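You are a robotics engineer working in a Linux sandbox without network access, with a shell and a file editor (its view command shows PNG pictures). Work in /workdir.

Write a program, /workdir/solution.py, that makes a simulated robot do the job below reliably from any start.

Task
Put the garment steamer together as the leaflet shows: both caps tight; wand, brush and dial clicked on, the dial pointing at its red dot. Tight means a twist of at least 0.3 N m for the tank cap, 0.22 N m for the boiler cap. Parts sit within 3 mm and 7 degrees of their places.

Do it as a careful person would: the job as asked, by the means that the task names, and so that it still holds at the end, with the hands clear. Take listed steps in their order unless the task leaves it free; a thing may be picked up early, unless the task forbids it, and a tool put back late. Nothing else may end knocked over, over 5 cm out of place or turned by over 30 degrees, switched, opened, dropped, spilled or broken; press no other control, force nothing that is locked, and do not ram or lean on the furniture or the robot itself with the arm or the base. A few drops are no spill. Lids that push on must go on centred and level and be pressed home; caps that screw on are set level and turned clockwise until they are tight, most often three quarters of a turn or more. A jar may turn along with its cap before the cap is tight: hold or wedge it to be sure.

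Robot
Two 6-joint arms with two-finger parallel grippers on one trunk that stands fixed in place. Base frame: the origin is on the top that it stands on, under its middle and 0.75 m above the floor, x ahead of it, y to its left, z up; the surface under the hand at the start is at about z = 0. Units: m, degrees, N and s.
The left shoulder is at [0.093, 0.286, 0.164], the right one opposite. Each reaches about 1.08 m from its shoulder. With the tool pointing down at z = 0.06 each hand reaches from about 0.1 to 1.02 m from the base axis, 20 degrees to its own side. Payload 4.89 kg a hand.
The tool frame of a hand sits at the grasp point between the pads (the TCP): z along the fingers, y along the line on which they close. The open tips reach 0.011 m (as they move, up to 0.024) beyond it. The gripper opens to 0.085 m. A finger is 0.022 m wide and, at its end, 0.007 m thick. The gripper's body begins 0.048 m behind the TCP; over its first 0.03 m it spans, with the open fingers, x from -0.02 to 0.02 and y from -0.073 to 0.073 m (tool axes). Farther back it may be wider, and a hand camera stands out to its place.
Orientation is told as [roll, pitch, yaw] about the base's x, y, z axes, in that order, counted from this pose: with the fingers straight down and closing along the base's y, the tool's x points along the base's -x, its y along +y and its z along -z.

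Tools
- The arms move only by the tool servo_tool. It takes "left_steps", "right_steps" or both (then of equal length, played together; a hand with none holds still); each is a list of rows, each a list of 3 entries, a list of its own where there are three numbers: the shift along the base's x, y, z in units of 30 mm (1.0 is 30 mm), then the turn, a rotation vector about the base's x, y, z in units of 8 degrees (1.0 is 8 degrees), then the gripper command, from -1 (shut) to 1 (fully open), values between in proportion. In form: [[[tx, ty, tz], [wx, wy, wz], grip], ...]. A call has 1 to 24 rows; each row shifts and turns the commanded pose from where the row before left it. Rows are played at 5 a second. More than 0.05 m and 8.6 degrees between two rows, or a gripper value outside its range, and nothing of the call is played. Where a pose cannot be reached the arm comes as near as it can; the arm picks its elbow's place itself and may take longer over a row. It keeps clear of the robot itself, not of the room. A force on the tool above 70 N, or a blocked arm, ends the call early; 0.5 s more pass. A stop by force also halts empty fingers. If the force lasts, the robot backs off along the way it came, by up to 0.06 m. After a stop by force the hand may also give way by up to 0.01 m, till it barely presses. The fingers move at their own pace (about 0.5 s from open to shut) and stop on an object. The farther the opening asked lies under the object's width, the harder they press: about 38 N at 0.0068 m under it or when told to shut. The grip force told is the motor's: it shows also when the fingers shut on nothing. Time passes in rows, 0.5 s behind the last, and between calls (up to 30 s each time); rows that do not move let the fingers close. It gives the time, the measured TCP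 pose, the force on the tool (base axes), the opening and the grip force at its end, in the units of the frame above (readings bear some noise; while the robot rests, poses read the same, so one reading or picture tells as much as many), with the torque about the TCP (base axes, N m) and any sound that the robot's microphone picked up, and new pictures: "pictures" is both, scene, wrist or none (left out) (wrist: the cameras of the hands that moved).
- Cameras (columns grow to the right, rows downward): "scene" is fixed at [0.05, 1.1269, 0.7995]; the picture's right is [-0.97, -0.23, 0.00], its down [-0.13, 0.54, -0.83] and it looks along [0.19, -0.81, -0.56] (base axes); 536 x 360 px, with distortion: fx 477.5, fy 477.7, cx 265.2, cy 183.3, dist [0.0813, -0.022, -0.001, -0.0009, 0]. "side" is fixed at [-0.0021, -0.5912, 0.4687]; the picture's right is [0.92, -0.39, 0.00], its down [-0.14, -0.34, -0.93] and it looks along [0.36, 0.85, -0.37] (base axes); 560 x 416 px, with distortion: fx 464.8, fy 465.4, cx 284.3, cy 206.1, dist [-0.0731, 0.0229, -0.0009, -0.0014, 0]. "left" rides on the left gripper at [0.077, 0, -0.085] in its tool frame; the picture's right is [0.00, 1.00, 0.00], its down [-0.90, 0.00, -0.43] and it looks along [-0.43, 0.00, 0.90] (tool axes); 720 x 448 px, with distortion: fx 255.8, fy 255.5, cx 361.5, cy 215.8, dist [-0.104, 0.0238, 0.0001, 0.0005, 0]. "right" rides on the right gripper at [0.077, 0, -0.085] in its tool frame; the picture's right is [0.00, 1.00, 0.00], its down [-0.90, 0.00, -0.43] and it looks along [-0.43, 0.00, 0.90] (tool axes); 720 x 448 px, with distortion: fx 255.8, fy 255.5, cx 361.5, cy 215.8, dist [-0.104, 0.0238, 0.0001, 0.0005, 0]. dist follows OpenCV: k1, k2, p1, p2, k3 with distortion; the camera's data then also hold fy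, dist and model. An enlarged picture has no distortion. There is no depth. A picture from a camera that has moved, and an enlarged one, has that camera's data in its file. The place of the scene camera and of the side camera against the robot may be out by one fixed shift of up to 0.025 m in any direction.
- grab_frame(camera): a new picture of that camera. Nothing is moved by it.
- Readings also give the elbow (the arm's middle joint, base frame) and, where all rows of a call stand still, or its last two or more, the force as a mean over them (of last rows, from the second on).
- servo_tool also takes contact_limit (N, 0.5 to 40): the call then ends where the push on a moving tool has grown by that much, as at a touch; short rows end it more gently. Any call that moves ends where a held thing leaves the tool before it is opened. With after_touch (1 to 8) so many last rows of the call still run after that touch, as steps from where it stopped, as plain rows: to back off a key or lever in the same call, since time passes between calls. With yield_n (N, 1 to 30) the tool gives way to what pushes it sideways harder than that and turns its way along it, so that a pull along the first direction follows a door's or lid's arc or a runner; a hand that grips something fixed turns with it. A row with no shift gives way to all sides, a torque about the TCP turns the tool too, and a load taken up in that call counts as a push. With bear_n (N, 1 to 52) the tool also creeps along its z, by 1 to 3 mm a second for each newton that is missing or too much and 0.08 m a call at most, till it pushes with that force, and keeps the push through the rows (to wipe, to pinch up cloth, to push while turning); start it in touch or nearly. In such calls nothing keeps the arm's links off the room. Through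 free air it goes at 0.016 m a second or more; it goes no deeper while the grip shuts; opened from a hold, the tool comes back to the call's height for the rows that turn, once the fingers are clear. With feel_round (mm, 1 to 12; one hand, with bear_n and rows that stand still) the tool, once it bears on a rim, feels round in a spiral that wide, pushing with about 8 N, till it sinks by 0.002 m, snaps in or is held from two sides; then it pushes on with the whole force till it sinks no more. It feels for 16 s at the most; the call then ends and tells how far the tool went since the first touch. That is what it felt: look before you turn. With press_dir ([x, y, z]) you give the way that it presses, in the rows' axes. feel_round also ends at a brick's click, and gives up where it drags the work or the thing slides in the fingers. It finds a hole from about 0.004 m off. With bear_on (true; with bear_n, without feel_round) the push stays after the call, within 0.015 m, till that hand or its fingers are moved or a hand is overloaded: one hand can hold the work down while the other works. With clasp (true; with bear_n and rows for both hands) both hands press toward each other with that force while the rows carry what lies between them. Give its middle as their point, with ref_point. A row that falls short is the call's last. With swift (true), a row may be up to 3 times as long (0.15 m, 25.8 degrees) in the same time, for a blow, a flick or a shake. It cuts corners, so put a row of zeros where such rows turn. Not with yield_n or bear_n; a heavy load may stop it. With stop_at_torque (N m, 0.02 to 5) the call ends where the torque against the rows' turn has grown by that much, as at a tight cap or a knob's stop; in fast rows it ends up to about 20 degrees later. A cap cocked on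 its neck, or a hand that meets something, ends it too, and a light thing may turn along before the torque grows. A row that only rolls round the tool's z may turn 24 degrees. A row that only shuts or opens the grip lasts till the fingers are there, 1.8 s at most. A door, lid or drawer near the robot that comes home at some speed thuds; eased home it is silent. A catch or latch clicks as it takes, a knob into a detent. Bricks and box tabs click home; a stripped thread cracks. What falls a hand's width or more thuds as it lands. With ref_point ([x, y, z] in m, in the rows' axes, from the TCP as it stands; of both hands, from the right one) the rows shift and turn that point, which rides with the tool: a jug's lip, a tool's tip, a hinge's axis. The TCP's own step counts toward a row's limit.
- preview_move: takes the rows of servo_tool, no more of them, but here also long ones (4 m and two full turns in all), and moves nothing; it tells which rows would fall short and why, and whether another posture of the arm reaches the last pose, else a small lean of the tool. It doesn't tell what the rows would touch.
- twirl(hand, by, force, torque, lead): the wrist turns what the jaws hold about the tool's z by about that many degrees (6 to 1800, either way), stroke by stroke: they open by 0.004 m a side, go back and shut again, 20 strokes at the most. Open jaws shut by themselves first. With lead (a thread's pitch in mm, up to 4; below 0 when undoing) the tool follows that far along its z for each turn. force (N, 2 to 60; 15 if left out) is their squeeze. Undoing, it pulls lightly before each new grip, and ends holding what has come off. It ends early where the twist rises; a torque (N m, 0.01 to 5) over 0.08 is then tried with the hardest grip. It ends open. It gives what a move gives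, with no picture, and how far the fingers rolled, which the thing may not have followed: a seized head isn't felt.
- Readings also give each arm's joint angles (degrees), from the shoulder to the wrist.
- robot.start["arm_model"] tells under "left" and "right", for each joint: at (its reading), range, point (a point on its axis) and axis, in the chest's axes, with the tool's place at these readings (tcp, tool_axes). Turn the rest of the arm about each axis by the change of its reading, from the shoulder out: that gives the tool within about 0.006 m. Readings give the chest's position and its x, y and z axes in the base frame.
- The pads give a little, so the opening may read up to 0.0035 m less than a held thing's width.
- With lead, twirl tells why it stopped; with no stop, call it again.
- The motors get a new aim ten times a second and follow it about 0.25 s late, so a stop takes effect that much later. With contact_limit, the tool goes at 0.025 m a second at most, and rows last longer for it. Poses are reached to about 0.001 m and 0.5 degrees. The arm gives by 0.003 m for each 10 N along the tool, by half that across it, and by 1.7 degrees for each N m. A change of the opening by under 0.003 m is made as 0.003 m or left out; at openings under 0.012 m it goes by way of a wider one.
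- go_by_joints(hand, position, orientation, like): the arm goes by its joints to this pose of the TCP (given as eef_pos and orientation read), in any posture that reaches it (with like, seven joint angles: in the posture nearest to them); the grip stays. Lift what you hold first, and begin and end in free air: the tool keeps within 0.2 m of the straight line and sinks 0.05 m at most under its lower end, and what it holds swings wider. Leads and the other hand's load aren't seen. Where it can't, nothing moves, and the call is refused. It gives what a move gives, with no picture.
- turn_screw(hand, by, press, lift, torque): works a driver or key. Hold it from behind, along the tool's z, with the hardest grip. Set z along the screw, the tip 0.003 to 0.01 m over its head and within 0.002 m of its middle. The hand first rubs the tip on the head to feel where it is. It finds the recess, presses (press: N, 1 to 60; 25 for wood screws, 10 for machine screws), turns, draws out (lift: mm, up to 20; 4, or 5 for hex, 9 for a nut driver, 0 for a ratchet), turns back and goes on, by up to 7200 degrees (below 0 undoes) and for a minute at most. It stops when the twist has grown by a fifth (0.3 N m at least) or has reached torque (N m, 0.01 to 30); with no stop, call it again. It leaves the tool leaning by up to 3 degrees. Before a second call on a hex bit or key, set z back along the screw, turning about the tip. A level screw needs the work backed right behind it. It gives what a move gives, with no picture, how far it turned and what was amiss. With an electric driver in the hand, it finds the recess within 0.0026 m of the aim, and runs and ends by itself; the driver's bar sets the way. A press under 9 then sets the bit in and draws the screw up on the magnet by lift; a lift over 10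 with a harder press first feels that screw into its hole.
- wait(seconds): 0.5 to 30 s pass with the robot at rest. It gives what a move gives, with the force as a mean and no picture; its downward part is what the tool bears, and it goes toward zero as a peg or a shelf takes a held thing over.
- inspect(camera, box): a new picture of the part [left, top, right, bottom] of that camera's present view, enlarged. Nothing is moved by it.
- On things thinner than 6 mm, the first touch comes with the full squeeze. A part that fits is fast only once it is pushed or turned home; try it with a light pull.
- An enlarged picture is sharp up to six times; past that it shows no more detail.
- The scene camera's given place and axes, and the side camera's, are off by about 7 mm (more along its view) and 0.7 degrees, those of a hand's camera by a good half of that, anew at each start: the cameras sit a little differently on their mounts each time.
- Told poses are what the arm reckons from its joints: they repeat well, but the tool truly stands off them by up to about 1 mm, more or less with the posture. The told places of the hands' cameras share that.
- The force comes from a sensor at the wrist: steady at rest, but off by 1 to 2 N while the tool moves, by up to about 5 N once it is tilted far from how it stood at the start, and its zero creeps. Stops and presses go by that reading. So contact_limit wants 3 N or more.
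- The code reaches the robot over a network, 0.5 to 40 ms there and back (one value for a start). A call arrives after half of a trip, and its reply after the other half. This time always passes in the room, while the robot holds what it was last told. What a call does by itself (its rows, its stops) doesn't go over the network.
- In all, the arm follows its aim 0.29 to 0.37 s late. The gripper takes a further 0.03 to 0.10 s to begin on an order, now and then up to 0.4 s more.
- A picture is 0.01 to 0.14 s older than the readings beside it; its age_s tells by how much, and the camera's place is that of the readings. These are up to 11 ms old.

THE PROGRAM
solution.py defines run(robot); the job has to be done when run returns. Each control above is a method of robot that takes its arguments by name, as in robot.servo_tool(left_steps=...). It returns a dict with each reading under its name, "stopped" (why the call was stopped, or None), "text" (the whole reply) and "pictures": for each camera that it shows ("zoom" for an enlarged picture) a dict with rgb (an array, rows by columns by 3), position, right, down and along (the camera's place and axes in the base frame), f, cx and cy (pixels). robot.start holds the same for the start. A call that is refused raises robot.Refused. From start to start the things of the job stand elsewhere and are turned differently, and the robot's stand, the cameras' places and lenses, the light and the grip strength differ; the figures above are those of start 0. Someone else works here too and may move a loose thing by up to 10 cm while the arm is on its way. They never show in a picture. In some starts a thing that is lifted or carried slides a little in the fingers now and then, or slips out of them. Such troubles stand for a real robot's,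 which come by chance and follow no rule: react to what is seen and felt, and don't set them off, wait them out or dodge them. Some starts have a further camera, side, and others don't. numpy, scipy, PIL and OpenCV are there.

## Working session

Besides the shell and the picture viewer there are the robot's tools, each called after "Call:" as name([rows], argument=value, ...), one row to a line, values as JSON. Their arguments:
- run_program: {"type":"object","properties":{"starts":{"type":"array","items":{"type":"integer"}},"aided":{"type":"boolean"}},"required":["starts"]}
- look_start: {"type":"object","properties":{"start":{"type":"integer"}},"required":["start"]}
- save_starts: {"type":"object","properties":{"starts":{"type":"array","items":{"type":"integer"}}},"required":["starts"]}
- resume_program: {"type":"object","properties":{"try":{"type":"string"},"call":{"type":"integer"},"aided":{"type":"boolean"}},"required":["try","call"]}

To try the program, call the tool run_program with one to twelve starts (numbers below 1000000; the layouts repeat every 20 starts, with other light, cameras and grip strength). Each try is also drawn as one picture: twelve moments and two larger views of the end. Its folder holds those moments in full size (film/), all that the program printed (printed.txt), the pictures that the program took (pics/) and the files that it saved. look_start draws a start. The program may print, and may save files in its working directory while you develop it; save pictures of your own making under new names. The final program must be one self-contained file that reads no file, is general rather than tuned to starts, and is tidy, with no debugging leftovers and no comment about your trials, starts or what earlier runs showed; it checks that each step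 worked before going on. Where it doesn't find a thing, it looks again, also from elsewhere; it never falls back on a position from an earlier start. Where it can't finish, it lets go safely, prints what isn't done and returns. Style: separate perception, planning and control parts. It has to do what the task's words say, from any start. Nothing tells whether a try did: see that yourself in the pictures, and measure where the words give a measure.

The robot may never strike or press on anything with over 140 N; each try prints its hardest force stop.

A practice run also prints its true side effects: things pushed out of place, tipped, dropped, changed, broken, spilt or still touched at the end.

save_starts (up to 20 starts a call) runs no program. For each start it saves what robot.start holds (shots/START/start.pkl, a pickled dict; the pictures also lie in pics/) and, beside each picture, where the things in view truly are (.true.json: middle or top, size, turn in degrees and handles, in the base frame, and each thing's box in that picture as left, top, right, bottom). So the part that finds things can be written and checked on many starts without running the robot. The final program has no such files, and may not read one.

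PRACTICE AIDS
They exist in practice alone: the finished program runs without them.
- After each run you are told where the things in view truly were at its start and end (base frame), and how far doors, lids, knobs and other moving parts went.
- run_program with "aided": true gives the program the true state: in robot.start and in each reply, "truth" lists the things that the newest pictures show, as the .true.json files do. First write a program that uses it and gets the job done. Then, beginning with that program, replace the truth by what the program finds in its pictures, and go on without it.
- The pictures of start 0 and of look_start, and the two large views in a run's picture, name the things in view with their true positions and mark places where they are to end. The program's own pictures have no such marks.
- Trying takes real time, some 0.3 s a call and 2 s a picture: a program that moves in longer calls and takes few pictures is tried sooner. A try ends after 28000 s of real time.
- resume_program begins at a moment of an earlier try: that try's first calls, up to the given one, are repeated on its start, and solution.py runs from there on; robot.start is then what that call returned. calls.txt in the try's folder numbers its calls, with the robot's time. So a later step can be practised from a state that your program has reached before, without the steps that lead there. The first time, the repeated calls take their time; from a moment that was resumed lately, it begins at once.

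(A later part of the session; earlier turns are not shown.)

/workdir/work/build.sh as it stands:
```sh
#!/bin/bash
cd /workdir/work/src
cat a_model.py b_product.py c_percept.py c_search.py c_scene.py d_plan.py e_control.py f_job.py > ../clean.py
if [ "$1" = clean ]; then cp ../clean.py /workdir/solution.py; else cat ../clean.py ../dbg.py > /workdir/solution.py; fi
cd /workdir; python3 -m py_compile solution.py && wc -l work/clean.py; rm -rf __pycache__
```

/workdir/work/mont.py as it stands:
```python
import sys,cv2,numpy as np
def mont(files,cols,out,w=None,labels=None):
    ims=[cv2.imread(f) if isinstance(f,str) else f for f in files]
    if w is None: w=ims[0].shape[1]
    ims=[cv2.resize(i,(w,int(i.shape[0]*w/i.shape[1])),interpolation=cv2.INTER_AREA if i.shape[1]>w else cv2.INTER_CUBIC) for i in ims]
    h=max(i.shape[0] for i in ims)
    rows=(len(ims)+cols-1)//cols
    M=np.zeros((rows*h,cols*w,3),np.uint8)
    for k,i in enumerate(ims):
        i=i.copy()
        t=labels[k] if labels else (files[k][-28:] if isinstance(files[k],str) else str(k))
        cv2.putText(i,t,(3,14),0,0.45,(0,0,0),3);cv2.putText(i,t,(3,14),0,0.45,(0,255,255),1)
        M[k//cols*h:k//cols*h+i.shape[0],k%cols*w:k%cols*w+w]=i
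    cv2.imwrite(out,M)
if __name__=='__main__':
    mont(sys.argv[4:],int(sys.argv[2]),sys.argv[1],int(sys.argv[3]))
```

```bash
cd /workdir; work/build.sh; cat work/lg.sh; cat work/t5.py | head -60; cat work/exp_head.py
```

```text
1552 work/clean.py
#!/bin/bash
# lg.sh run from to
awk -v a=$2 -v b=$3 '{n=substr($2,2)+0; if(n>=a&&n<=b)print}' /workdir/runs/$1/log.txt | sed -E "s/stopped in row ([0-9]+) \(right hand\): the force on the tool changed.*commanded pose now */TOUCH\1/; s/'contact_limit'/lim/; s/, /,/g; s/ +/ /g" | cut -c1-${4:-250}
import pickle,sys,time
exec(open('/workdir/work/clean.py').read())
sys.path.insert(0,'/workdir/work');import mont
TH={t.name:t for t in(BASE,*STEPS)}
def desc(T): return '(%.1f %.1f %.1f yaw %.1f tilt %.1f)'%(*(T[:3,3]*1e3),heading(T[:,0]),angle_between(T[:3,2],UP))
def overlay(shape,T,v,others=(),k=1.5):
    m=EdgeMatch(v,shape,T,others);im=cv2.resize(v.rgb[:,:,::-1],None,fx=k,fy=k)
    if len(m.points)<3:return im
    m.measure(T,0.35*MM);s=m.support().max(1)
    for u,g in zip(v.pixels(m.world),s): cv2.circle(im,tuple(np.round(((u+.5)*k-.5)*16).astype(int).tolist()),20,(0,int(255*g),int(255*(1-g))),-1,cv2.LINE_AA,4)
    return im
def mkview(v):
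    P=v['pose'];return View(dict(rgb=cv2.imdecode(v['png'],1),f=v['focal'][0],fy=v['focal'][1],cx=v['centre'][0],cy=v['centre'][1],position=P[:3,3],right=P[:3,0],down=P[:3,1],along=P[:3,2]),np.eye(4),[(gripper(v['gap']),v['tool'])])
def load(f):
    d=pickle.load(open(f,'rb'));S=Scene();S.poses={TH[n]:T for n,T in d['poses'].items()};S.fitted=[TH[n] for n in d['fitted']]
    return S,[mkview(v) for v in d['views']]
if __name__=='__main__':
    S,V=load(sys.argv[1]);part=TH[sys.argv[2]];t=time.time()
    P=Planes(V,1.5)
    for c in P.candidates(part,shift(z=3*MM),4):
        sc,T=measure(part.shape,c,V,S.bodies(part),(3,3,3,1,1,3),3);print(desc(c),desc(T),np.round(sc,2),round(time.time()-t,1))

def setup(robot):
    import pickle
    class R:
        start=dict(pickle.load(open('/workdir/shots/18/start.pkl','rb')),**{k:v for k,v in robot.start.items() if k not in('arm_model','pictures')});Refused=robot.Refused
        def __getattr__(s,n):
            def f(**k):
                r=getattr(robot,n)(**k);R.last=r;return r
            return f
    arm=Arm(R(),'right');arm.opening=arm.gap
    def say(t):
        r=R.last;print(t,(arm.pose[:3,3]*1e3).round(1),r['right_orientation'],round(arm.gap*1e3,1),r['right_gripper_force'],'F',r['right_ft_force'],'T',r['right_wrist_torque'],(r['stopped'] or '')[:70],[l for l in arm.text.split('\n') if l.startswith('heard')])
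    def pic(): robot.inspect(camera='right',box=[260,170,460,330])
    return arm,say,pic
```

Call:
run_program(starts=[60,64,66,69,70,71], aided=true)

```text
start 60: the program ran to its end; ended at 570 s after 318 calls; force stops 0; side effects: none; picture: runs/024_start60/film.png
truly, at the start (base frame, m): steamer base middle [0.32, 0.087, 0.036], turned 159.0 degrees; limescale trap middle [0.245, 0.328, 0.032], turned -90.0 degrees; seal ring middle [0.219, -0.068, 0.008], turned -91.0 degrees; water tank middle [0.415, 0.3, 0.045], turned -90.0 degrees; filter cartridge middle [0.33, 0.326, 0.039], turned -90.0 degrees; boiler cap middle [0.287, -0.051, 0.022], turned 80.0 degrees; steam dial middle [0.211, 0.282, 0.012], turned -140.0 degrees; tank cap middle [0.285, 0.28, 0.02], turned -90.0 degrees; steam wand middle [0.427, -0.07, 0.072], turned -91.0 degrees; fabric brush middle [0.359, -0.069, 0.013], turned -91.0 degrees; steamer leaflet middle [0.69, 0.108, 0.3], turned -90.0 degrees; front flap middle [0.57, 0.533, 0.295], turned to 0.0 degrees (shut 0.0, open 90.0); front flap middle [0.575, 0.523, 0.379], turned to 0.0 degrees (shut 0.0, open 90.0); front flap middle [0.572, 0.537, 0.211], turned to 0.0 degrees (shut 0.0, open 90.0); dust flap middle [0.73, -0.003, 0.132], turned to 0.0 degrees (shut 0.0, open 60.0); front flap middle [0.569, 0.506, 0.462], turned to 0.0 degrees (shut 0.0, open 90.0)
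truly, at the end (base frame, m): steamer base middle [0.32, 0.085, 0.036], turned 154.0 degrees; limescale trap middle [0.299, 0.072, 0.06], turned -116.0 degrees; seal ring middle [0.297, 0.071, 0.054], turned -107.0 degrees; water tank middle [0.374, 0.059, 0.091], turned 154.0 degrees; filter cartridge middle [0.374, 0.06, 0.112], turned -106.0 degrees; boiler cap middle [0.297, 0.071, 0.075], turned -118.0 degrees; steam dial middle [0.293, 0.132, 0.059], turned 167.0 degrees; tank cap middle [0.374, 0.059, 0.137], turned -151.0 degrees; steam wand middle [0.244, 0.098, 0.118], turned 154.0 degrees; fabric brush middle [0.246, 0.102, 0.18], turned 154.0 degrees; wand tray middle [0.327, -0.069, 0.011], turned -91.0 degrees; tank tray middle [0.325, 0.3, 0.012], turned -90.0 degrees; front flap middle [0.579, 0.165, 0.127], turned to 0.0 degrees (shut 0.0, open 90.0); front flap middle [0.573, 0.166, 0.043], turned to 0.0 degrees (shut 0.0, open 90.0); steamer leaflet middle [0.69, 0.108, 0.3], turned -90.0 degrees
truly, parts that move: front flap turns from 0 (shut) to 90 (open) degrees: 0 at the start, 0 to 0 on the way, 0 at the end; front flap turns from 0 (shut) to 90 (open) degrees: 0 at the start, 0 to 0 on the way, 0 at the end; front flap turns from 0 (shut) to 90 (open) degrees: 0 at the start, 0 to 0 on the way, 0 at the end; dust flap turns from 0 (shut) to 60 (open) degrees: 0 at the start, 0 to 0 on the way, 0 at the end; front flap turns from 0 (shut) to 90 (open) degrees: 0 at the start, 0 to 0 on the way, 0 at the end; front flap turns from 0 (shut) to 90 (open) degrees: 0 at the start, 0 to 0 on the way, 0 at the end; front flap turns from 0 (shut) to 90 (open) degrees: 0 at the start, 0 to 0 on the way, 0 at the end; front flap turns from 0 (shut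) to 90 (open) degrees: 0 at the start, 0 to 0 on the way, 0 at the end
121s #83 boiler cap: it has moved
529s #281 brush: it is not home
541s #291 brush: it is caught on something
570s #318 The steamer is put together.

start 64: the program ran to its end; ended at 473 s after 254 calls; force stops 0; side effects: none; picture: runs/024_start64/film.png
truly, at the start (base frame, m): steamer base middle [0.304, 0.106, 0.036], turned -64.0 degrees; limescale trap middle [0.245, 0.328, 0.032], turned -90.0 degrees; seal ring middle [0.225, -0.083, 0.008], turned -89.0 degrees; water tank middle [0.415, 0.3, 0.045], turned -90.0 degrees; filter cartridge middle [0.33, 0.326, 0.039], turned -90.0 degrees; boiler cap middle [0.297, -0.082, 0.022], turned -89.0 degrees; steam dial middle [0.211, 0.282, 0.012], turned -140.0 degrees; tank cap middle [0.285, 0.28, 0.02], turned -90.0 degrees; steam wand middle [0.433, -0.081, 0.072], turned -89.0 degrees; fabric brush middle [0.364, -0.081, 0.013], turned -89.0 degrees; front flap middle [0.57, 0.533, 0.295], turned to 0.0 degrees (shut 0.0, open 90.0); front flap middle [0.575, 0.523, 0.379], turned to 0.0 degrees (shut 0.0, open 90.0); front flap middle [0.572, 0.537, 0.211], turned to 0.0 degrees (shut 0.0, open 90.0); front flap middle [0.569, 0.506, 0.462], turned to 0.0 degrees (shut 0.0, open 90.0); steamer leaflet middle [0.69, 0.108, 0.3], turned -90.0 degrees; front flap middle [0.578, 0.54, 0.127], turned to 0.0 degrees (shut 0.0, open 90.0)
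truly, at the end (base frame, m): steamer base middle [0.302, 0.105, 0.036], turned -67.0 degrees; limescale trap middle [0.328, 0.101, 0.06], turned -106.0 degrees; seal ring middle [0.328, 0.101, 0.054], turned -107.0 degrees; water tank middle [0.278, 0.16, 0.091], turned -66.0 degrees; filter cartridge middle [0.278, 0.16, 0.112], turned -96.0 degrees; boiler cap middle [0.328, 0.101, 0.075], turned -44.0 degrees; steam dial middle [0.293, 0.052, 0.059], turned -66.0 degrees; tank cap middle [0.278, 0.16, 0.137], turned -142.0 degrees; steam wand middle [0.352, 0.046, 0.118], turned -66.0 degrees; fabric brush middle [0.348, 0.044, 0.18], turned -66.0 degrees; front flap middle [0.579, 0.165, 0.127], turned to 0.0 degrees (shut 0.0, open 90.0); wand tray middle [0.333, -0.082, 0.011], turned -89.0 degrees; steamer leaflet middle [0.69, 0.108, 0.3], turned -90.0 degrees; front flap middle [0.573, 0.166, 0.043], turned to 0.0 degrees (shut 0.0, open 90.0); tank tray middle [0.325, 0.3, 0.012], turned -90.0 degrees; dust flap middle [0.73, -0.003, 0.132], turned to 0.0 degrees (shut 0.0, open 60.0)
truly, parts that move: front flap turns from 0 (shut) to 90 (open) degrees: 0 at the start, 0 to 0 on the way, 0 at the end; front flap turns from 0 (shut) to 90 (open) degrees: 0 at the start, 0 to 0 on the way, 0 at the end; front flap turns from 0 (shut) to 90 (open) degrees: 0 at the start, 0 to 0 on the way, 0 at the end; front flap turns from 0 (shut) to 90 (open) degrees: 0 at the start, 0 to 0 on the way, 0 at the end; front flap turns from 0 (shut) to 90 (open) degrees: 0 at the start, 0 to 0 on the way, 0 at the end; mailer box lid turns from 0 (shut) to 112 (open) degrees: -0 at the start, -0 to -0 on the way, -0 at the end; front flap turns from 0 (shut) to 90 (open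) degrees: 0 at the start, 0 to 0 on the way, 0 at the end; front flap turns from 0 (shut) to 90 (open) degrees: 0 at the start, 0 to 0 on the way, 0 at the end
473s #254 The steamer is put together.

start 66: the program ran to its end; ended at 489 s after 264 calls; force stops 0; side effects: none; picture: runs/024_start66/film.png
truly, at the start (base frame, m): steamer base middle [0.306, 0.101, 0.036], turned -57.0 degrees; limescale trap middle [0.245, 0.328, 0.032], turned -90.0 degrees; seal ring middle [0.217, -0.1, 0.008], turned -90.0 degrees; water tank middle [0.415, 0.3, 0.045], turned -90.0 degrees; filter cartridge middle [0.33, 0.326, 0.039], turned -90.0 degrees; boiler cap middle [0.289, -0.1, 0.022], turned -90.0 degrees; steam dial middle [0.211, 0.282, 0.012], turned -140.0 degrees; tank cap middle [0.285, 0.28, 0.02], turned -90.0 degrees; steam wand middle [0.425, -0.1, 0.072], turned -90.0 degrees; fabric brush middle [0.357, -0.1, 0.013], turned -90.0 degrees; steamer leaflet middle [0.69, 0.108, 0.3], turned -90.0 degrees; front flap middle [0.57, 0.533, 0.295], turned to 0.0 degrees (shut 0.0, open 90.0); front flap middle [0.572, 0.537, 0.211], turned to 0.0 degrees (shut 0.0, open 90.0); front flap middle [0.575, 0.523, 0.379], turned to 0.0 degrees (shut 0.0, open 90.0); dust flap middle [0.73, -0.003, 0.132], turned to 0.0 degrees (shut 0.0, open 60.0); front flap middle [0.579, 0.165, 0.127], turned to 0.0 degrees (shut 0.0, open 90.0)
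truly, at the end (base frame, m): steamer base middle [0.307, 0.1, 0.036], turned -58.0 degrees; limescale trap middle [0.333, 0.1, 0.06], turned -108.0 degrees; seal ring middle [0.333, 0.1, 0.054], turned -128.0 degrees; water tank middle [0.275, 0.151, 0.091], turned -57.0 degrees; filter cartridge middle [0.274, 0.151, 0.112], turned -98.0 degrees; boiler cap middle [0.333, 0.1, 0.075], turned -36.0 degrees; steam dial middle [0.305, 0.046, 0.059], turned -57.0 degrees; tank cap middle [0.275, 0.151, 0.137], turned -133.0 degrees; steam wand middle [0.365, 0.049, 0.118], turned -58.0 degrees; fabric brush middle [0.361, 0.046, 0.18], turned -58.0 degrees; front flap middle [0.579, 0.165, 0.127], turned to 0.0 degrees (shut 0.0, open 90.0); wand tray middle [0.325, -0.1, 0.011], turned -90.0 degrees; steamer leaflet middle [0.69, 0.108, 0.3], turned -90.0 degrees; front flap middle [0.573, 0.166, 0.043], turned to 0.0 degrees (shut 0.0, open 90.0); tank tray middle [0.325, 0.3, 0.012], turned -90.0 degrees; mailer box lid middle [0.728, 0.164, 0.166], turned to -0.0 degrees (shut 0.0, open 112.0)
truly, parts that move: front flap turns from 0 (shut) to 90 (open) degrees: 0 at the start, 0 to 0 on the way, 0 at the end; front flap turns from 0 (shut) to 90 (open) degrees: 0 at the start, 0 to 0 on the way, 0 at the end; front flap turns from 0 (shut) to 90 (open) degrees: 0 at the start, 0 to 0 on the way, 0 at the end; dust flap turns from 0 (shut) to 60 (open) degrees: 0 at the start, 0 to 0 on the way, 0 at the end; front flap turns from 0 (shut) to 90 (open) degrees: 0 at the start, 0 to 0 on the way, 0 at the end; front flap turns from 0 (shut) to 90 (open) degrees: 0 at the start, 0 to 0 on the way, 0 at the end; front flap turns from 0 (shut) to 90 (open) degrees: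 0 at the start, 0 to 0 on the way, 0 at the end; front flap turns from 0 (shut) to 90 (open) degrees: 0 at the start, 0 to 0 on the way, 0 at the end
488s #264 The steamer is put together.

start 69: the program ran to its end; ended at 563 s after 322 calls; force stops 0; side effects: none; picture: runs/024_start69/film.png
truly, at the start (base frame, m): steamer base middle [0.309, 0.113, 0.036], turned 19.0 degrees; limescale trap middle [0.245, 0.328, 0.032], turned -90.0 degrees; seal ring middle [0.224, -0.091, 0.008], turned -91.0 degrees; water tank middle [0.415, 0.3, 0.045], turned -90.0 degrees; filter cartridge middle [0.33, 0.326, 0.039], turned -90.0 degrees; boiler cap middle [0.301, -0.109, 0.022], turned 5.0 degrees; steam dial middle [0.211, 0.282, 0.012], turned -140.0 degrees; tank cap middle [0.285, 0.28, 0.02], turned -90.0 degrees; steam wand middle [0.432, -0.095, 0.072], turned -91.0 degrees; fabric brush middle [0.364, -0.094, 0.013], turned -91.0 degrees; front flap middle [0.57, 0.533, 0.295], turned to 0.0 degrees (shut 0.0, open 90.0); front flap middle [0.572, 0.537, 0.211], turned to 0.0 degrees (shut 0.0, open 90.0); front flap middle [0.575, 0.523, 0.379], turned to 0.0 degrees (shut 0.0, open 90.0); steamer leaflet middle [0.69, 0.108, 0.3], turned -90.0 degrees; front flap middle [0.569, 0.506, 0.462], turned to 0.0 degrees (shut 0.0, open 90.0); front flap middle [0.578, 0.54, 0.127], turned to 0.0 degrees (shut 0.0, open 90.0)
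truly, at the end (base frame, m): steamer base middle [0.309, 0.107, 0.036], turned 8.0 degrees; limescale trap middle [0.321, 0.132, 0.06], turned -114.0 degrees; seal ring middle [0.32, 0.131, 0.054], turned -131.0 degrees; water tank middle [0.25, 0.099, 0.091], turned 9.0 degrees; filter cartridge middle [0.249, 0.098, 0.112], turned -100.0 degrees; boiler cap middle [0.32, 0.131, 0.075], turned 173.0 degrees; steam dial middle [0.358, 0.084, 0.059], turned 8.0 degrees; tank cap middle [0.25, 0.099, 0.137], turned 46.0 degrees; steam wand middle [0.38, 0.139, 0.118], turned 8.0 degrees; fabric brush middle [0.38, 0.135, 0.18], turned 8.0 degrees; front flap middle [0.579, 0.165, 0.127], turned to 0.0 degrees (shut 0.0, open 90.0); steamer leaflet middle [0.69, 0.108, 0.3], turned -90.0 degrees; front flap middle [0.573, 0.166, 0.043], turned to 0.0 degrees (shut 0.0, open 90.0); tank tray middle [0.325, 0.3, 0.012], turned -90.0 degrees; wand tray middle [0.332, -0.093, 0.011], turned -91.0 degrees; mailer box lid middle [0.728, 0.164, 0.166], turned to -0.0 degrees (shut 0.0, open 112.0)
truly, parts that move: front flap turns from 0 (shut) to 90 (open) degrees: 0 at the start, 0 to 0 on the way, 0 at the end; front flap turns from 0 (shut) to 90 (open) degrees: 0 at the start, 0 to 0 on the way, 0 at the end; front flap turns from 0 (shut) to 90 (open) degrees: 0 at the start, 0 to 0 on the way, 0 at the end; front flap turns from 0 (shut) to 90 (open) degrees: 0 at the start, 0 to 0 on the way, 0 at the end; front flap turns from 0 (shut) to 90 (open) degrees: 0 at the start, 0 to 0 on the way, 0 at the end; front flap turns from 0 (shut) to 90 (open) degrees: 0 at the start, 0 to 0 on the way, 0 at the end; front flap turns from 0 (shut) to 90 (open) degrees: 0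 at the start, 0 to 0 on the way, 0 at the end; front flap turns from 0 (shut) to 90 (open) degrees: 0 at the start, 0 to 0 on the way, 0 at the end
89s #60 seal ring: stopped in row 6 (right hand): the held thing left the tool; the commanded pose is now the measured one
105s #72 seal ring: it is not properly in the fingers
167s #100 seal ring: it has slid too far in the fingers
563s #322 The steamer is put together.

start 70: the program ran to its end; ended at 470 s after 262 calls; force stops 0; side effects: none; picture: runs/024_start70/film.png
truly, at the start (base frame, m): steamer base middle [0.317, 0.093, 0.036], turned -100.0 degrees; limescale trap middle [0.245, 0.328, 0.032], turned -90.0 degrees; seal ring middle [0.217, -0.1, 0.008], turned -90.0 degrees; water tank middle [0.415, 0.3, 0.045], turned -90.0 degrees; filter cartridge middle [0.33, 0.326, 0.039], turned -90.0 degrees; boiler cap middle [0.289, -0.1, 0.022], turned -90.0 degrees; steam dial middle [0.211, 0.282, 0.012], turned -140.0 degrees; tank cap middle [0.285, 0.28, 0.02], turned -90.0 degrees; steam wand middle [0.425, -0.1, 0.072], turned -90.0 degrees; fabric brush middle [0.357, -0.1, 0.013], turned -90.0 degrees; front flap middle [0.575, 0.523, 0.379], turned to 0.0 degrees (shut 0.0, open 90.0); front flap middle [0.57, 0.533, 0.295], turned to 0.0 degrees (shut 0.0, open 90.0); front flap middle [0.569, 0.506, 0.462], turned to 0.0 degrees (shut 0.0, open 90.0); steamer leaflet middle [0.69, 0.108, 0.3], turned -90.0 degrees; front flap middle [0.572, 0.537, 0.211], turned to 0.0 degrees (shut 0.0, open 90.0); dust flap middle [0.73, -0.003, 0.132], turned to 0.0 degrees (shut 0.0, open 60.0)
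truly, at the end (base frame, m): steamer base middle [0.313, 0.094, 0.036], turned -109.0 degrees; limescale trap middle [0.329, 0.073, 0.06], turned -121.0 degrees; seal ring middle [0.328, 0.073, 0.054], turned -179.0 degrees; water tank middle [0.333, 0.15, 0.091], turned -108.0 degrees; filter cartridge middle [0.331, 0.15, 0.112], turned -100.0 degrees; boiler cap middle [0.329, 0.073, 0.075], turned 76.0 degrees; steam dial middle [0.27, 0.061, 0.059], turned -108.0 degrees; tank cap middle [0.333, 0.15, 0.137], turned -147.0 degrees; steam wand middle [0.309, 0.016, 0.118], turned -110.0 degrees; fabric brush middle [0.305, 0.018, 0.18], turned -110.0 degrees; wand tray middle [0.325, -0.1, 0.011], turned -90.0 degrees; front flap middle [0.579, 0.165, 0.127], turned to 0.0 degrees (shut 0.0, open 90.0); front flap middle [0.573, 0.166, 0.043], turned to 0.0 degrees (shut 0.0, open 90.0); steamer leaflet middle [0.69, 0.108, 0.3], turned -90.0 degrees; tank tray middle [0.325, 0.3, 0.012], turned -90.0 degrees; bagged grey top middle [0.279, -0.341, 0.033], turned -91.0 degrees
truly, parts that move: front flap turns from 0 (shut) to 90 (open) degrees: 0 at the start, 0 to 0 on the way, 0 at the end; front flap turns from 0 (shut) to 90 (open) degrees: 0 at the start, 0 to 0 on the way, 0 at the end; front flap turns from 0 (shut) to 90 (open) degrees: 0 at the start, 0 to 0 on the way, 0 at the end; front flap turns from 0 (shut) to 90 (open) degrees: 0 at the start, 0 to 0 on the way, 0 at the end; dust flap turns from 0 (shut) to 60 (open) degrees: 0 at the start, 0 to 0 on the way, 0 at the end; front flap turns from 0 (shut) to 90 (open) degrees: 0 at the start, 0 to 0 on the way, 0 at the end; front flap turns from 0 (shut) to 90 (open) degrees: 0 at the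 start, 0 to 0 on the way, 0 at the end; front flap turns from 0 (shut) to 90 (open) degrees: 0 at the start, 0 to 0 on the way, 0 at the end
470s #262 The steamer is put together.

start 71: the program ran to its end; ended at 478 s after 272 calls; force stops 0; side effects: none; picture: runs/024_start71/film.png
truly, at the start (base frame, m): steamer base middle [0.206, 0.009, 0.036], turned 173.0 degrees; limescale trap middle [0.245, 0.228, 0.032], turned -90.0 degrees; seal ring middle [0.224, -0.187, 0.008], turned -90.0 degrees; water tank middle [0.415, 0.2, 0.045], turned -90.0 degrees; filter cartridge middle [0.33, 0.226, 0.039], turned -90.0 degrees; boiler cap middle [0.296, -0.188, 0.022], turned -90.0 degrees; steam dial middle [0.211, 0.182, 0.012], turned -140.0 degrees; tank cap middle [0.285, 0.18, 0.02], turned -90.0 degrees; steam wand middle [0.432, -0.188, 0.072], turned -90.0 degrees; fabric brush middle [0.364, -0.188, 0.013], turned -90.0 degrees; front flap middle [0.575, 0.423, 0.379], turned to 0.0 degrees (shut 0.0, open 90.0); front flap middle [0.57, 0.433, 0.295], turned to 0.0 degrees (shut 0.0, open 90.0); front flap middle [0.569, 0.406, 0.462], turned to 0.0 degrees (shut 0.0, open 90.0); dust flap middle [0.721, 0.266, 0.3], turned to 0.0 degrees (shut 0.0, open 60.0); steamer leaflet middle [0.69, 0.008, 0.3], turned -90.0 degrees; front flap middle [0.572, 0.437, 0.211], turned to 0.0 degrees (shut 0.0, open 90.0)
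truly, at the end (base frame, m): steamer base middle [0.205, 0.008, 0.036], turned 168.0 degrees; limescale trap middle [0.187, -0.011, 0.06], turned -104.0 degrees; seal ring middle [0.187, -0.012, 0.054], turned -62.0 degrees; water tank middle [0.264, -0.004, 0.091], turned 169.0 degrees; filter cartridge middle [0.265, -0.003, 0.112], turned -89.0 degrees; boiler cap middle [0.187, -0.011, 0.075], turned -38.0 degrees; steam dial middle [0.167, 0.046, 0.059], turned 168.0 degrees; tank cap middle [0.264, -0.004, 0.137], turned -147.0 degrees; steam wand middle [0.128, 0.001, 0.118], turned 168.0 degrees; fabric brush middle [0.129, 0.005, 0.18], turned 168.0 degrees; tank tray middle [0.325, 0.2, 0.012], turned -90.0 degrees; wand tray middle [0.332, -0.188, 0.011], turned -90.0 degrees
truly, parts that move: front flap turns from 0 (shut) to 90 (open) degrees: 0 at the start, 0 to 0 on the way, 0 at the end; front flap turns from 0 (shut) to 90 (open) degrees: 0 at the start, 0 to 0 on the way, 0 at the end; front flap turns from 0 (shut) to 90 (open) degrees: 0 at the start, 0 to 0 on the way, 0 at the end; dust flap turns from 0 (shut) to 60 (open) degrees: 0 at the start, 0 to 0 on the way, 0 at the end; front flap turns from 0 (shut) to 90 (open) degrees: 0 at the start, 0 to 0 on the way, 0 at the end; front flap turns from 0 (shut) to 90 (open) degrees: 0 at the start, 0 to 0 on the way, 0 at the end; front flap turns from 0 (shut) to 90 (open) degrees: 0 at the start, 0 to 0 on the way, 0 at the end; front flap turns from 0 (shut) to 90 (open) degrees: 0 at the start, 0 to 0 on the way, 0 at the end
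458s #255 brush: the wand is not where it was
478s #272 The steamer is put together.
```

```bash
cd /workdir; grep -n ">>>" runs/024_start60/log.txt; grep -n "dial" runs/024_start60/log.txt | cut -c1-260; work/lg.sh 024_start60 108 140 230
```

```text
52:  81.2 #52 >>> limescale trap: fitted
78: 115.1 #76 >>> seal ring: fitted
86: 121.4 #83 >>> boiler cap: it has moved
123: 263.1 #122 >>> boiler cap: fitted
150: 291.6 #146 >>> dial: fitted
180: 328.7 #173 >>> water tank: fitted
207: 362.4 #198 >>> filter: fitted
236: 452.6 #225 >>> tank cap: fitted
271: 497.1 #257 >>> wand: fitted
298: 528.9 #281 >>> brush: it is not home
310: 540.7 #291 >>> brush: it is caught on something
339: 568.7 #317 >>> brush: fitted
341: 570.3 #318 >>> The steamer is put together.
20:  38.0 #27   found dial (211.0 282.1 4.1 yaw 0.1 tilt 0.0) 0.54
126: 268.1 #125 confirm dial True (211.3 282.0 2.9 yaw -0.1 tilt 0.0) [0.75] o29 TRUE [0.211, 0.282, 0.012] yaw -140.0 tilt 0 z [0.004, 0.02] 
127: 268.1 #125 face dial True (211.3 282.0 2.9 yaw -152.1 tilt 0.0) 0.88
131: 272.5 #129 confirm dial True (211.3 281.9 3.2 yaw -152.6 tilt 0.0) [0.76, 0.63] o30 TRUE [0.211, 0.282, 0.012] yaw -140.0 tilt 0 z [0.004, 0.02] 
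137: 280.9 #136 load dial 0.71 moved [-0.7, -0.0, -0.0] rot [-0.0, 0.0, -0.0] depth 10.1 (286.5 208.5 75.3 yaw 154.9 tilt 0.3) o31 TRUE [0.287, 0.208, 0.085] yaw 168.0 tilt 0 z [0.076, 0.093]
141: 283.8 #139 load dial 0.72 moved [-0.2, 0.0, -0.0] rot [0.0, 0.0, -0.0] depth 10.1 (292.9 130.5 70.2 yaw 154.9 tilt 0.1) o33 TRUE [0.293, 0.129, 0.079] yaw 168.0 tilt 0 z [0.071, 0.087]
149: 291.6 #146 confirm dial True (292.8 130.6 50.4 yaw 154.7 tilt 0.0) [0.58] o36 TRUE [0.293, 0.13, 0.059] yaw 168.0 tilt 0 z [0.051, 0.067] [0.3, -0.9, 0.0, 0.3]
150: 291.6 #146 >>> dial: fitted
 173.0 #108 . servo 23 [223.7,53.4,132.6] [-0.2,0.0,-166.0] F [-0.1,-0.4,-0.6] Tz -0.02 gap 41.8 44.5 
 173.0 #110 load boiler cap 0.73 moved [0.4,0.5,0.0] rot [0.0,0.0,-0.0] depth 19.7 (224.3 53.2 94.9 yaw 179.0 tilt 0.2) o23 TRUE [0.224,0.053,0.113] yaw -101.0 tilt 0 z [0.095,0.13]
 173.0 #110 confirm base True (320.8 86.5 0.7 yaw 159.1 tilt 0.0) [0.84] o24 TRUE [0.32,0.087,0.036] yaw 159.0 tilt 0 z [0.0,0.072] 
 174.5 #111 . servo 1 [223.7,52.8,145.6] [-0.2,0.0,-166.0] F [-0.1,-0.2,-0.6] Tz -0.04 gap 41.8 44.7 
 176.0 #112 . servo 4 [298.9,71.5,145.8] [-0.2,0.0,-166.0] F [-0.5,-0.3,-0.8] Tz -0.02 gap 41.8 44.9 
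 176.9 #113 . servo 1 [298.9,71.6,135.5] [-0.2,0.0,-166.0] F [0.2,-0.1,-0.7] Tz -0.02 gap 41.8 44.9 
 176.9 #114 load boiler cap 0.77 moved [0.1,0.1,0.0] rot [0.0,0.0,-0.0] depth 19.7 (299.7 71.3 97.8 yaw 179.0 tilt 0.2) o25 TRUE [0.299,0.072,0.115] yaw -101.0 tilt 0 z [0.098,0.133]
 176.9 #115 confirm base True (320.8 86.5 0.5 yaw 159.1 tilt 0.0) [0.82,0.78] o26 TRUE [0.32,0.087,0.036] yaw 159.0 tilt 0 z [0.0,0.072] 
 178.6 #116 . servo 3 {lim: 5} [298.8,71.7,128.4] [-0.2,0.0,-166.0] F [-0.3,-0.3,-0.3] Tz 0.0 gap 41.8 45.0 
 181.4 #117 . servo 13 {lim: 5} [298.6,71.3,101.8] [0.1,-0.1,-166.0] F [-0.6,-0.9,-0.3] Tz -0.02 gap 41.8 44.8 TOUCH12
 186.9 #118 . servo 24 {'bear_n': 6,'stop_at_torque': 0.15} [299.2,71.0,100.1] [-0.1,0.0,-93.7] F [-1.7,-5.5,5.2] Tz 0.02 gap 41.8 45.3 
 187.8 #119 . servo 1 {'bear_n': 6,'stop_at_torque': 0.15} [299.1,71.0,100.0] [-0.1,0.0,-105.9] F [-1.6,-4.6,5.7] Tz 0.02 gap 41.8 44.6 
 261.6 #120 . twirl 0 {'hand': 'right','by': 1200,'force': 25,'torque': 0.37,'lead': 2} [299.1,70.8,95.3] [-0.2,0.2,48.8] F [-0.4,-0.1,-1.0] Tz -0.02 gap 61.9 0.0 fingers rolled: 791.0 | strokes: 7 | stopped: the twist at the wris
 263.1 #121 . servo 4 [299.2,70.7,128.8] [-0.2,0.1,48.8] F [-0.2,-0.3,-0.4] Tz -0.03 gap 61.9 0.0 
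 263.1 #122 confirm base True (321.1 84.1 0.0 yaw 155.0 tilt 0.0) [0.82] o27 TRUE [0.321,0.084,0.036] yaw 155.0 tilt 0 z [0.0,0.072] 
 263.1 #122 confirm boiler cap True (299.1 70.1 58.0 yaw 155.0 tilt 0.0) [0.72] o28 TRUE [0.299,0.07,0.075] yaw -117.0 tilt 0 z [0.058,0.093] [0.0,0.0,0.0,0.0]
 263.1 #122 >>> boiler cap: fitted
 267.0 #123 . servo 11 [181.8,330.9,129.0] [0.1,-0.1,120.0] F [-0.8,-0.4,-0.3] Tz -0.04 gap 61.9 0.0 
 268.1 #124 . servo 2 [182.2,330.9,75.5] [0.1,-0.1,120.0] F [-0.1,-0.1,-0.1] Tz -0.03 gap 61.9 0.1 
 268.1 #125 confirm dial True (211.3 282.0 2.9 yaw -0.1 tilt 0.0) [0.75] o29 TRUE [0.211,0.282,0.012] yaw -140.0 tilt 0 z [0.004,0.02] 
 268.1 #125 face dial True (211.3 282.0 2.9 yaw -152.1 tilt 0.0) 0.88
 269.9 #126 . servo 1 [182.2,330.9,75.7] [0.1,-0.1,120.0] F [-0.4,0.0,0.1] Tz -0.02 gap 40.7 0.2 
 271.6 #127 . servo 5 [211.5,281.3,75.3] [0.0,-0.3,147.7] F [-0.2,0.2,0.1] Tz -0.02 gap 40.7 0.1 
 272.5 #128 . servo 1 [211.4,281.4,54.4] [-0.1,0.1,147.7] F [0.1,0.1,-0.5] Tz -0.01 gap 40.7 0.0 
 272.5 #129 confirm dial True (211.3 281.9 3.2 yaw -152.6 tilt 0.0) [0.76,0.63] o30 TRUE [0.211,0.282,0.012] yaw -140.0 tilt 0 z [0.004,0.02] 
 274.5 #130 . servo 5 {lim: 6} [211.6,281.5,32.9] [-0.1,0.2,147.7] F [-0.5,0.1,0.2] Tz -0.03 gap 40.7 0.1 
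 275.6 #131 . servo 1 [211.6,281.5,32.9] [-0.1,0.2,147.2] F [-0.4,-0.2,0.0] Tz -0.02 gap 29.5 44.6 
 277.5 #132 . servo 6 {lim: 10} [211.5,281.8,58.0] [-0.1,0.2,147.2] F [-0.6,0.1,0.0] Tz -0.04 gap 29.5 44.5 
 278.6 #133 . servo 2 [211.3,281.7,105.1] [-0.1,0.2,147.2] F [-0.3,0.1,-0.9] Tz -0.04 gap 29.5 44.7 
 280.9 #134 . servo 8 [286.7,207.4,105.0] [0.2,0.4,94.9] F [-0.4,0.0,-0.1] Tz -0.03 gap 29.5 44.8 
 280.9 #136 load dial 0.71 moved [-0.7,-0.0,-0.0] rot [-0.0,0.0,-0.0] depth 10.1 (286.5 208.5 75.3 yaw 154.9 tilt 0.3) o31 TRUE [0.287,0.208,0.085] yaw 168.0 tilt 0 z [0.076,0.093]
 280.9 #136 confirm base True (320.9 84.1 0.1 yaw 155.0 tilt 0.0) [0.82] o32 TRUE [0.321,0.084,0.036] yaw 155.0 tilt 0 z [0.0,0.072] 
 282.9 #137 . servo 4 [292.9,128.9,105.2] [0.1,0.2,94.9] F [0.2,-0.1,0.5] Tz -0.02 gap 29.5 44.6 
 283.8 #138 . servo 1 [293.1,129.1,99.9] [0.1,0.2,94.9] F [-0.1,0.6,-0.7] Tz -0.02 gap 29.5 45.0 
 283.8 #139 load dial 0.72 moved [-0.2,0.0,-0.0] rot [0.0,0.0,-0.0] depth 10.1 (292.9 130.5 70.2 yaw 154.9 tilt 0.1) o33 TRUE [0.293,0.129,0.079] yaw 168.0 tilt 0 z [0.071,0.087]
 283.8 #140 confirm base True (321.0 84.3 0.4 yaw 155.0 tilt 0.0) [0.79,0.75] o34 TRUE [0.321,0.084,0.036] yaw 155.0 tilt 0 z [0.0,0.072] 
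```

```bash
cd /workdir; python3 work/mont.py work/m.png 2 700 runs/024_start60/o029*.jpg runs/024_start60/o030*.jpg runs/024_start60/o033*.jpg runs/024_start60/o036*.jpg; work/lg.sh 024_start60 257 320 230
```

```text
 497.1 #257 confirm base True (320.6 84.9 0.0 yaw 153.5 tilt 0.0) [0.7] o67 TRUE [0.32,0.085,0.036] yaw 154.0 tilt 0 z [0.0,0.072] 
 497.1 #257 confirm wand True (244.7 98.1 50.2 yaw 153.6 tilt 0.0) [0.87] o68 TRUE [0.244,0.098,0.118] yaw 153.0 tilt 0 z [0.05,0.185] [0.2,0.2,0.0,0.1]
 497.1 #257 >>> wand: fitted
 502.1 #258 . servo 15 [360.4,-13.3,222.6] [0.3,0.2,89.4] F [-0.5,0.0,-0.4] Tz -0.02 gap 42.8 0.0 
 503.2 #259 . servo 2 [359.6,-13.1,165.7] [0.4,0.1,89.4] F [-0.5,-0.1,0.6] Tz 0.0 gap 42.8 0.0 
 503.2 #260 confirm brush True (363.7 -69.1 3.7 yaw -90.5 tilt 0.0) [0.92] o69 TRUE [0.359,-0.069,0.013] yaw -91.0 tilt 0 z [0.004,0.022] 
 503.2 #260 face brush True (363.7 -69.1 3.7 yaw -90.5 tilt 0.0) 0.82
 504.5 #261 . servo 1 [359.6,-13.2,165.7] [0.3,0.1,89.4] F [-0.4,-0.1,0.5] Tz 0.01 gap 58.7 0.0 
 505.6 #262 . servo 2 [358.7,-69.0,165.3] [0.3,0.0,89.4] F [0.0,0.5,0.0] Tz -0.01 gap 58.7 0.0 
 507.2 #263 . servo 4 [359.0,-69.5,54.7] [0.3,0.1,89.4] F [-0.2,0.0,0.1] Tz 0.0 gap 58.7 0.1 
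 507.2 #264 confirm brush True (363.6 -69.2 4.5 yaw -90.6 tilt 0.0) [0.85,0.84] o70 TRUE [0.359,-0.069,0.013] yaw -91.0 tilt 0 z [0.004,0.022] 
 509.1 #265 . servo 5 {lim: 6} [358.8,-69.1,32.4] [0.3,0.1,89.4] F [-0.1,-0.2,0.0] Tz -0.01 gap 58.7 0.0 
 510.2 #266 . servo 1 [358.9,-69.1,32.5] [0.3,0.1,89.4] F [0.5,0.1,0.8] Tz 0.0 gap 47.9 44.3 
 512.1 #267 . servo 6 {lim: 10} [359.1,-69.3,57.5] [0.3,0.1,89.4] F [-0.2,-0.4,-0.7] Tz -0.03 gap 47.9 45.0 
 514.3 #268 . servo 7 [358.9,-69.5,230.2] [0.3,0.1,89.4] F [-0.3,-0.4,-0.6] Tz -0.03 gap 47.9 44.9 
 518.2 #269 . servo 16 [314.2,63.8,229.8] [0.3,-0.1,-26.2] F [-0.4,-0.4,-0.8] Tz -0.02 gap 47.9 45.0 
 518.2 #271 load brush 0.78 moved [-0.3,0.6,0.0] rot [-0.0,-0.0,-0.1] depth 10.8 (312.9 60.3 201.8 yaw 153.9 tilt 0.4) o71 TRUE [0.315,0.064,0.21] yaw 154.0 tilt 0 z [0.201,0.219]
 518.2 #271 confirm wand True (244.4 98.0 50.1 yaw 153.4 tilt 0.0) [0.85] o72 TRUE [0.244,0.098,0.118] yaw 153.0 tilt 0 z [0.05,0.185] [0.0,0.0,0.0,0.0]
 520.0 #272 . servo 4 [246.4,101.6,229.8] [0.0,0.3,-26.6] F [-0.5,-0.4,-0.7] Tz 0.0 gap 47.9 44.9 
 520.9 #273 . servo 1 [246.2,101.7,223.5] [0.1,0.3,-26.6] F [0.3,0.1,-0.7] Tz -0.01 gap 47.9 44.9 
 520.9 #274 load brush 0.78 moved [-0.2,-0.1,0.0] rot [0.0,0.0,-0.0] depth 10.8 (244.7 98.0 195.5 yaw 153.5 tilt 0.2) o73 TRUE [0.246,0.101,0.204] yaw 153.0 tilt 0 z [0.195,0.213]
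 520.9 #275 confirm wand True (244.4 98.0 50.1 yaw 153.4 tilt 0.0) [0.85,0.67] o74 TRUE [0.244,0.098,0.118] yaw 153.0 tilt 0 z [0.05,0.185] [0.0,0.0,0.0,0.0]
 522.5 #276 . servo 3 {lim: 10} [246.4,101.5,216.0] [0.1,0.3,-26.6] F [-0.4,0.1,0.2] Tz 0.0 gap 47.9 45.2 
 524.9 #277 . servo 8 {lim: 10} [246.6,101.9,201.2] [0.2,0.2,-26.6] F [-0.7,0.0,2.0] Tz -0.01 gap 47.9 44.4 TOUCH8l
 526.7 #278 . servo 8 {lim: 17} [246.1,101.6,199.8] [0.2,0.2,-26.6] F [-2.2,-1.8,-0.3] Tz 0.0 gap 47.9 44.8 heard: snap | TOUCH6l
 527.8 #279 . servo 1 [246.0,101.8,200.6] [0.3,0.2,-26.6] F [-0.5,0.3,-0.3] Tz -0.01 gap 58.7 0.0 
 528.9 #280 . servo 2 [246.1,101.8,225.3] [0.3,0.2,-26.6] F [-0.4,-0.2,-0.6] Tz -0.02 gap 58.7 0.1 
 528.9 #281 confirm wand True (239.5 100.6 49.8 yaw 152.9 tilt 0.0) [0.5] o75 TRUE [0.244,0.098,0.118] yaw 153.0 tilt 0 z [0.05,0.185] [0.0,0.0,0.0,0.0]
 528.9 #281 confirm brush True (240.8 100.1 173.1 yaw 153.4 tilt 9.7) [0.74] o76 TRUE [0.246,0.102,0.18] yaw 153.0 tilt 0 z [0.171,0.189] [1.4,2.2,9.7,0.6]
 528.9 #281 >>> brush: it is not home
 532.0 #282 . servo 9 {lim: 10} [245.7,101.6,264.8] [0.3,0.2,-26.6] F [-1.0,-0.4,-0.7] Tz -0.02 gap 58.7 0.1 
 533.2 #283 . servo 2 [292.0,79.7,264.9] [-0.2,0.1,-26.6] F [-0.8,0.8,-0.1] Tz 0.0 gap 58.7 0.1 
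 534.1 #284 . servo 1 [292.6,80.0,254.6] [-0.2,0.0,-26.6] F [-0.2,0.1,0.1] Tz 0.01 gap 58.7 0.2 
 534.1 #285 confirm brush True (244.6 98.5 173.0 yaw 154.2 tilt 9.7) [0.52] o77 TRUE [0.246,0.102,0.18] yaw 153.0 tilt 0 z [0.171,0.189] [5.5,2.1,9.7,1.4]
 534.1 #285 face brush True (244.6 98.5 173.0 yaw 154.2 tilt 9.7) 0.74
 535.5 #286 . servo 2 [239.5,106.8,254.4] [-0.2,-10.0,-26.1] F [-0.6,-0.6,1.0] Tz 0.03 gap 58.7 0.0 
 536.4 #287 . servo 1 [239.2,106.7,223.2] [-0.2,-9.9,-26.1] F [-0.4,-0.2,1.0] Tz 0.0 gap 58.7 0.0 
 536.4 #288 confirm brush True (246.7 97.6 174.4 yaw 155.1 tilt 9.7) [0.64,0.41] o78 TRUE [0.246,0.102,0.18] yaw 153.0 tilt 0 z [0.171,0.189] [7.8,3.6,9.7,2.3]
 538.4 #289 . servo 5 {lim: 6} [244.6,104.4,202.0] [-0.2,-9.9,-25.1] F [-1.2,-0.1,0.5] Tz 0.0 gap 58.7 0.0 
 539.5 #290 . servo 1 [244.2,103.4,202.2] [-0.3,-9.9,-25.4] F [-2.3,-4.7,1.5] Tz -0.15 gap 48.2 44.7 
 540.7 #291 . servo 6 {lim: 10} [243.9,103.5,202.1] [-0.2,-9.7,-25.5] F [-4.0,-1.2,0.5] Tz -0.23 gap 48.2 44.8 TOUCH3l
 540.7 #291 >>> brush: it is caught on something
 541.8 #292 . servo 8 {lim: 10} [243.9,103.7,203.6] [-0.4,-9.8,-25.2] F [-3.2,-3.4,1.8] Tz -0.11 gap 48.2 44.7 heard: pop | TOUCH3l
 543.8 #293 . servo 1 [243.9,103.6,203.6] [-0.4,-9.8,-25.3] F [-0.5,0.0,0.6] Tz 0.01 gap 58.7 0.0 
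 544.9 #294 . servo 2 [240.8,105.5,226.2] [-0.3,-9.8,-24.8] F [-0.5,-0.3,0.4] Tz 0.0 gap 58.7 0.0 
 545.8 #295 . servo 1 [240.7,105.7,255.4] [-0.3,-9.8,-24.8] F [-0.6,-0.8,0.1] Tz 0.02 gap 58.7 0.1 
 546.9 #296 . servo 2 [298.5,78.5,255.5] [0.2,0.2,-24.8] F [-0.8,-0.1,-0.5] Tz 0.01 gap 58.7 0.1 
 546.9 #297 confirm brush True (246.2 97.7 175.2 yaw 154.6 tilt 9.6) [0.72] o79 TRUE [0.246,0.102,0.182] yaw 154.0 tilt 0 z [0.173,0.191] [7.2,4.4,9.6,1.7]
 546.9 #297 face brush True (246.2 97.7 175.2 yaw 154.6 tilt 9.6) 0.74
 548.3 #298 . servo 2 [241.0,105.9,255.3] [-0.2,-9.8,-25.4] F [-0.3,-0.4,0.9] Tz 0.02 gap 58.7 0.0 
 549.2 #299 . servo 1 [241.0,106.2,224.8] [-0.2,-9.7,-25.4] F [-0.9,0.2,0.1] Tz 0.0 gap 58.7 0.1 
 549.2 #300 confirm brush True (246.2 97.9 175.7 yaw 155.0 tilt 9.6) [0.66,0.34] o80 TRUE [0.246,0.102,0.182] yaw 154.0 tilt 0 z [0.173,0.191] [7.2,4.9,9.6,2.2]
 551.3 #301 . servo 5 {lim: 6} [244.0,104.4,202.4] [-0.2,-9.7,-24.9] F [-0.9,-0.4,0.3] Tz 0.02 gap 58.7 0.2 
 552.4 #302 . servo 1 [243.9,103.7,202.5] [-0.3,-9.7,-25.1] F [-2.2,-3.1,1.4] Tz -0.1 gap 48.2 44.6 
 554.3 #303 . servo 6 {lim: 10} [244.6,104.8,227.5] [-0.2,-9.7,-24.9] F [0.0,-0.4,-0.3] Tz 0.01 gap 48.2 45.1 
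 555.2 #304 . servo 1 [244.7,104.6,229.4] [-0.2,-9.7,-24.9] F [0.0,-0.4,-0.1] Tz 0.0 gap 48.2 44.7 
 556.8 #305 . servo 4 [308.0,66.0,229.2] [0.2,0.2,-27.1] F [-0.7,-0.2,-0.2] Tz -0.01 gap 48.2 44.7 
 556.8 #307 load brush 0.71 moved [2.5,0.5,3.0] rot [-0.1,7.9,0.8] depth 10.3 (303.9 63.8 199.0 yaw 152.1 tilt 8.2) o81 TRUE [0.307,0.066,0.208] yaw 152.0 tilt 10 z [0.192,0.224]
 556.8 #307 confirm wand True (244.3 98.4 50.1 yaw 153.6 tilt 0.0) [0.84] o82 TRUE [0.244,0.098,0.118] yaw 154.0 tilt 0 z [0.05,0.185] [0.0,0.0,0.0,0.0]
 559.0 #308 . servo 4 [244.8,103.3,229.4] [-0.2,-7.8,-25.4] F [-0.3,-0.2,0.7] Tz 0.01 gap 48.2 44.7 
 559.9 #309 . servo 1 [244.9,102.9,225.1] [-0.2,-7.8,-25.4] F [0.0,0.0,0.4] Tz 0.0 gap 48.2 44.9 
 559.9 #310 load brush 0.81 moved [-0.2,0.0,-0.4] rot [0.0,1.2,-0.0] depth 11.0 (244.7 98.5 195.3 yaw 153.8 tilt 1.5) o83 TRUE [0.246,0.102,0.204] yaw 154.0 tilt 2 z [0.194,0.215]
 559.9 #311 confirm wand True (244.2 98.1 50.0 yaw 154.4 tilt 0.0) [0.65,0.66] o84 TRUE [0.244,0.098,0.118] yaw 154.0 tilt 0 z [0.05,0.185] [0.0,0.0,0.0,0.0]
 562.3 #312 . servo 3 {lim: 10} [243.7,103.5,217.7] [0.0,-9.3,-24.9] F [-0.7,-0.6,0.6] Tz 0.03 gap 48.2 45.1 
 564.7 #313 . servo 8 {lim: 10} [243.8,103.2,202.7] [0.0,-9.4,-24.9] F [-0.7,-0.5,2.1] Tz -0.01 gap 48.2 44.9 TOUCH8l
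 566.5 #314 . servo 8 {lim: 17} [243.4,102.9,201.3] [-0.1,-9.5,-25.1] F [-1.7,-1.1,-0.6] Tz -0.08 gap 47.9 44.9 heard: snap | TOUCH6l
 567.6 #315 . servo 1 [243.7,103.1,202.4] [-0.1,-9.5,-25.0] F [-0.7,-0.2,0.4] Tz 0.02 gap 58.7 0.0 
 568.7 #316 . servo 2 [239.7,104.7,226.7] [-0.1,-9.5,-25.0] F [-1.1,-0.6,0.4] Tz 0.0 gap 58.7 0.0 
 568.7 #317 confirm wand True (244.1 97.8 50.1 yaw 154.2 tilt 0.0) [0.68] o85 TRUE [0.244,0.098,0.118] yaw 154.0 tilt 0 z [0.05,0.185] [0.0,0.0,0.0,0.0]
 568.7 #317 confirm brush True (243.9 98.3 171.8 yaw 154.0 tilt 0.0) [0.84] o86 TRUE [0.246,0.102,0.18] yaw 154.0 tilt 0 z [0.171,0.189] [0.5,0.7,0.0,0.1]
 568.7 #317 >>> brush: fitted
 570.3 #318 . servo 2 [239.8,104.7,277.4] [0.0,-9.5,-25.0] F [-0.5,-0.3,0.8] Tz -0.01 gap 58.7 0.0 
 570.3 #318 >>> The steamer is put together.
```

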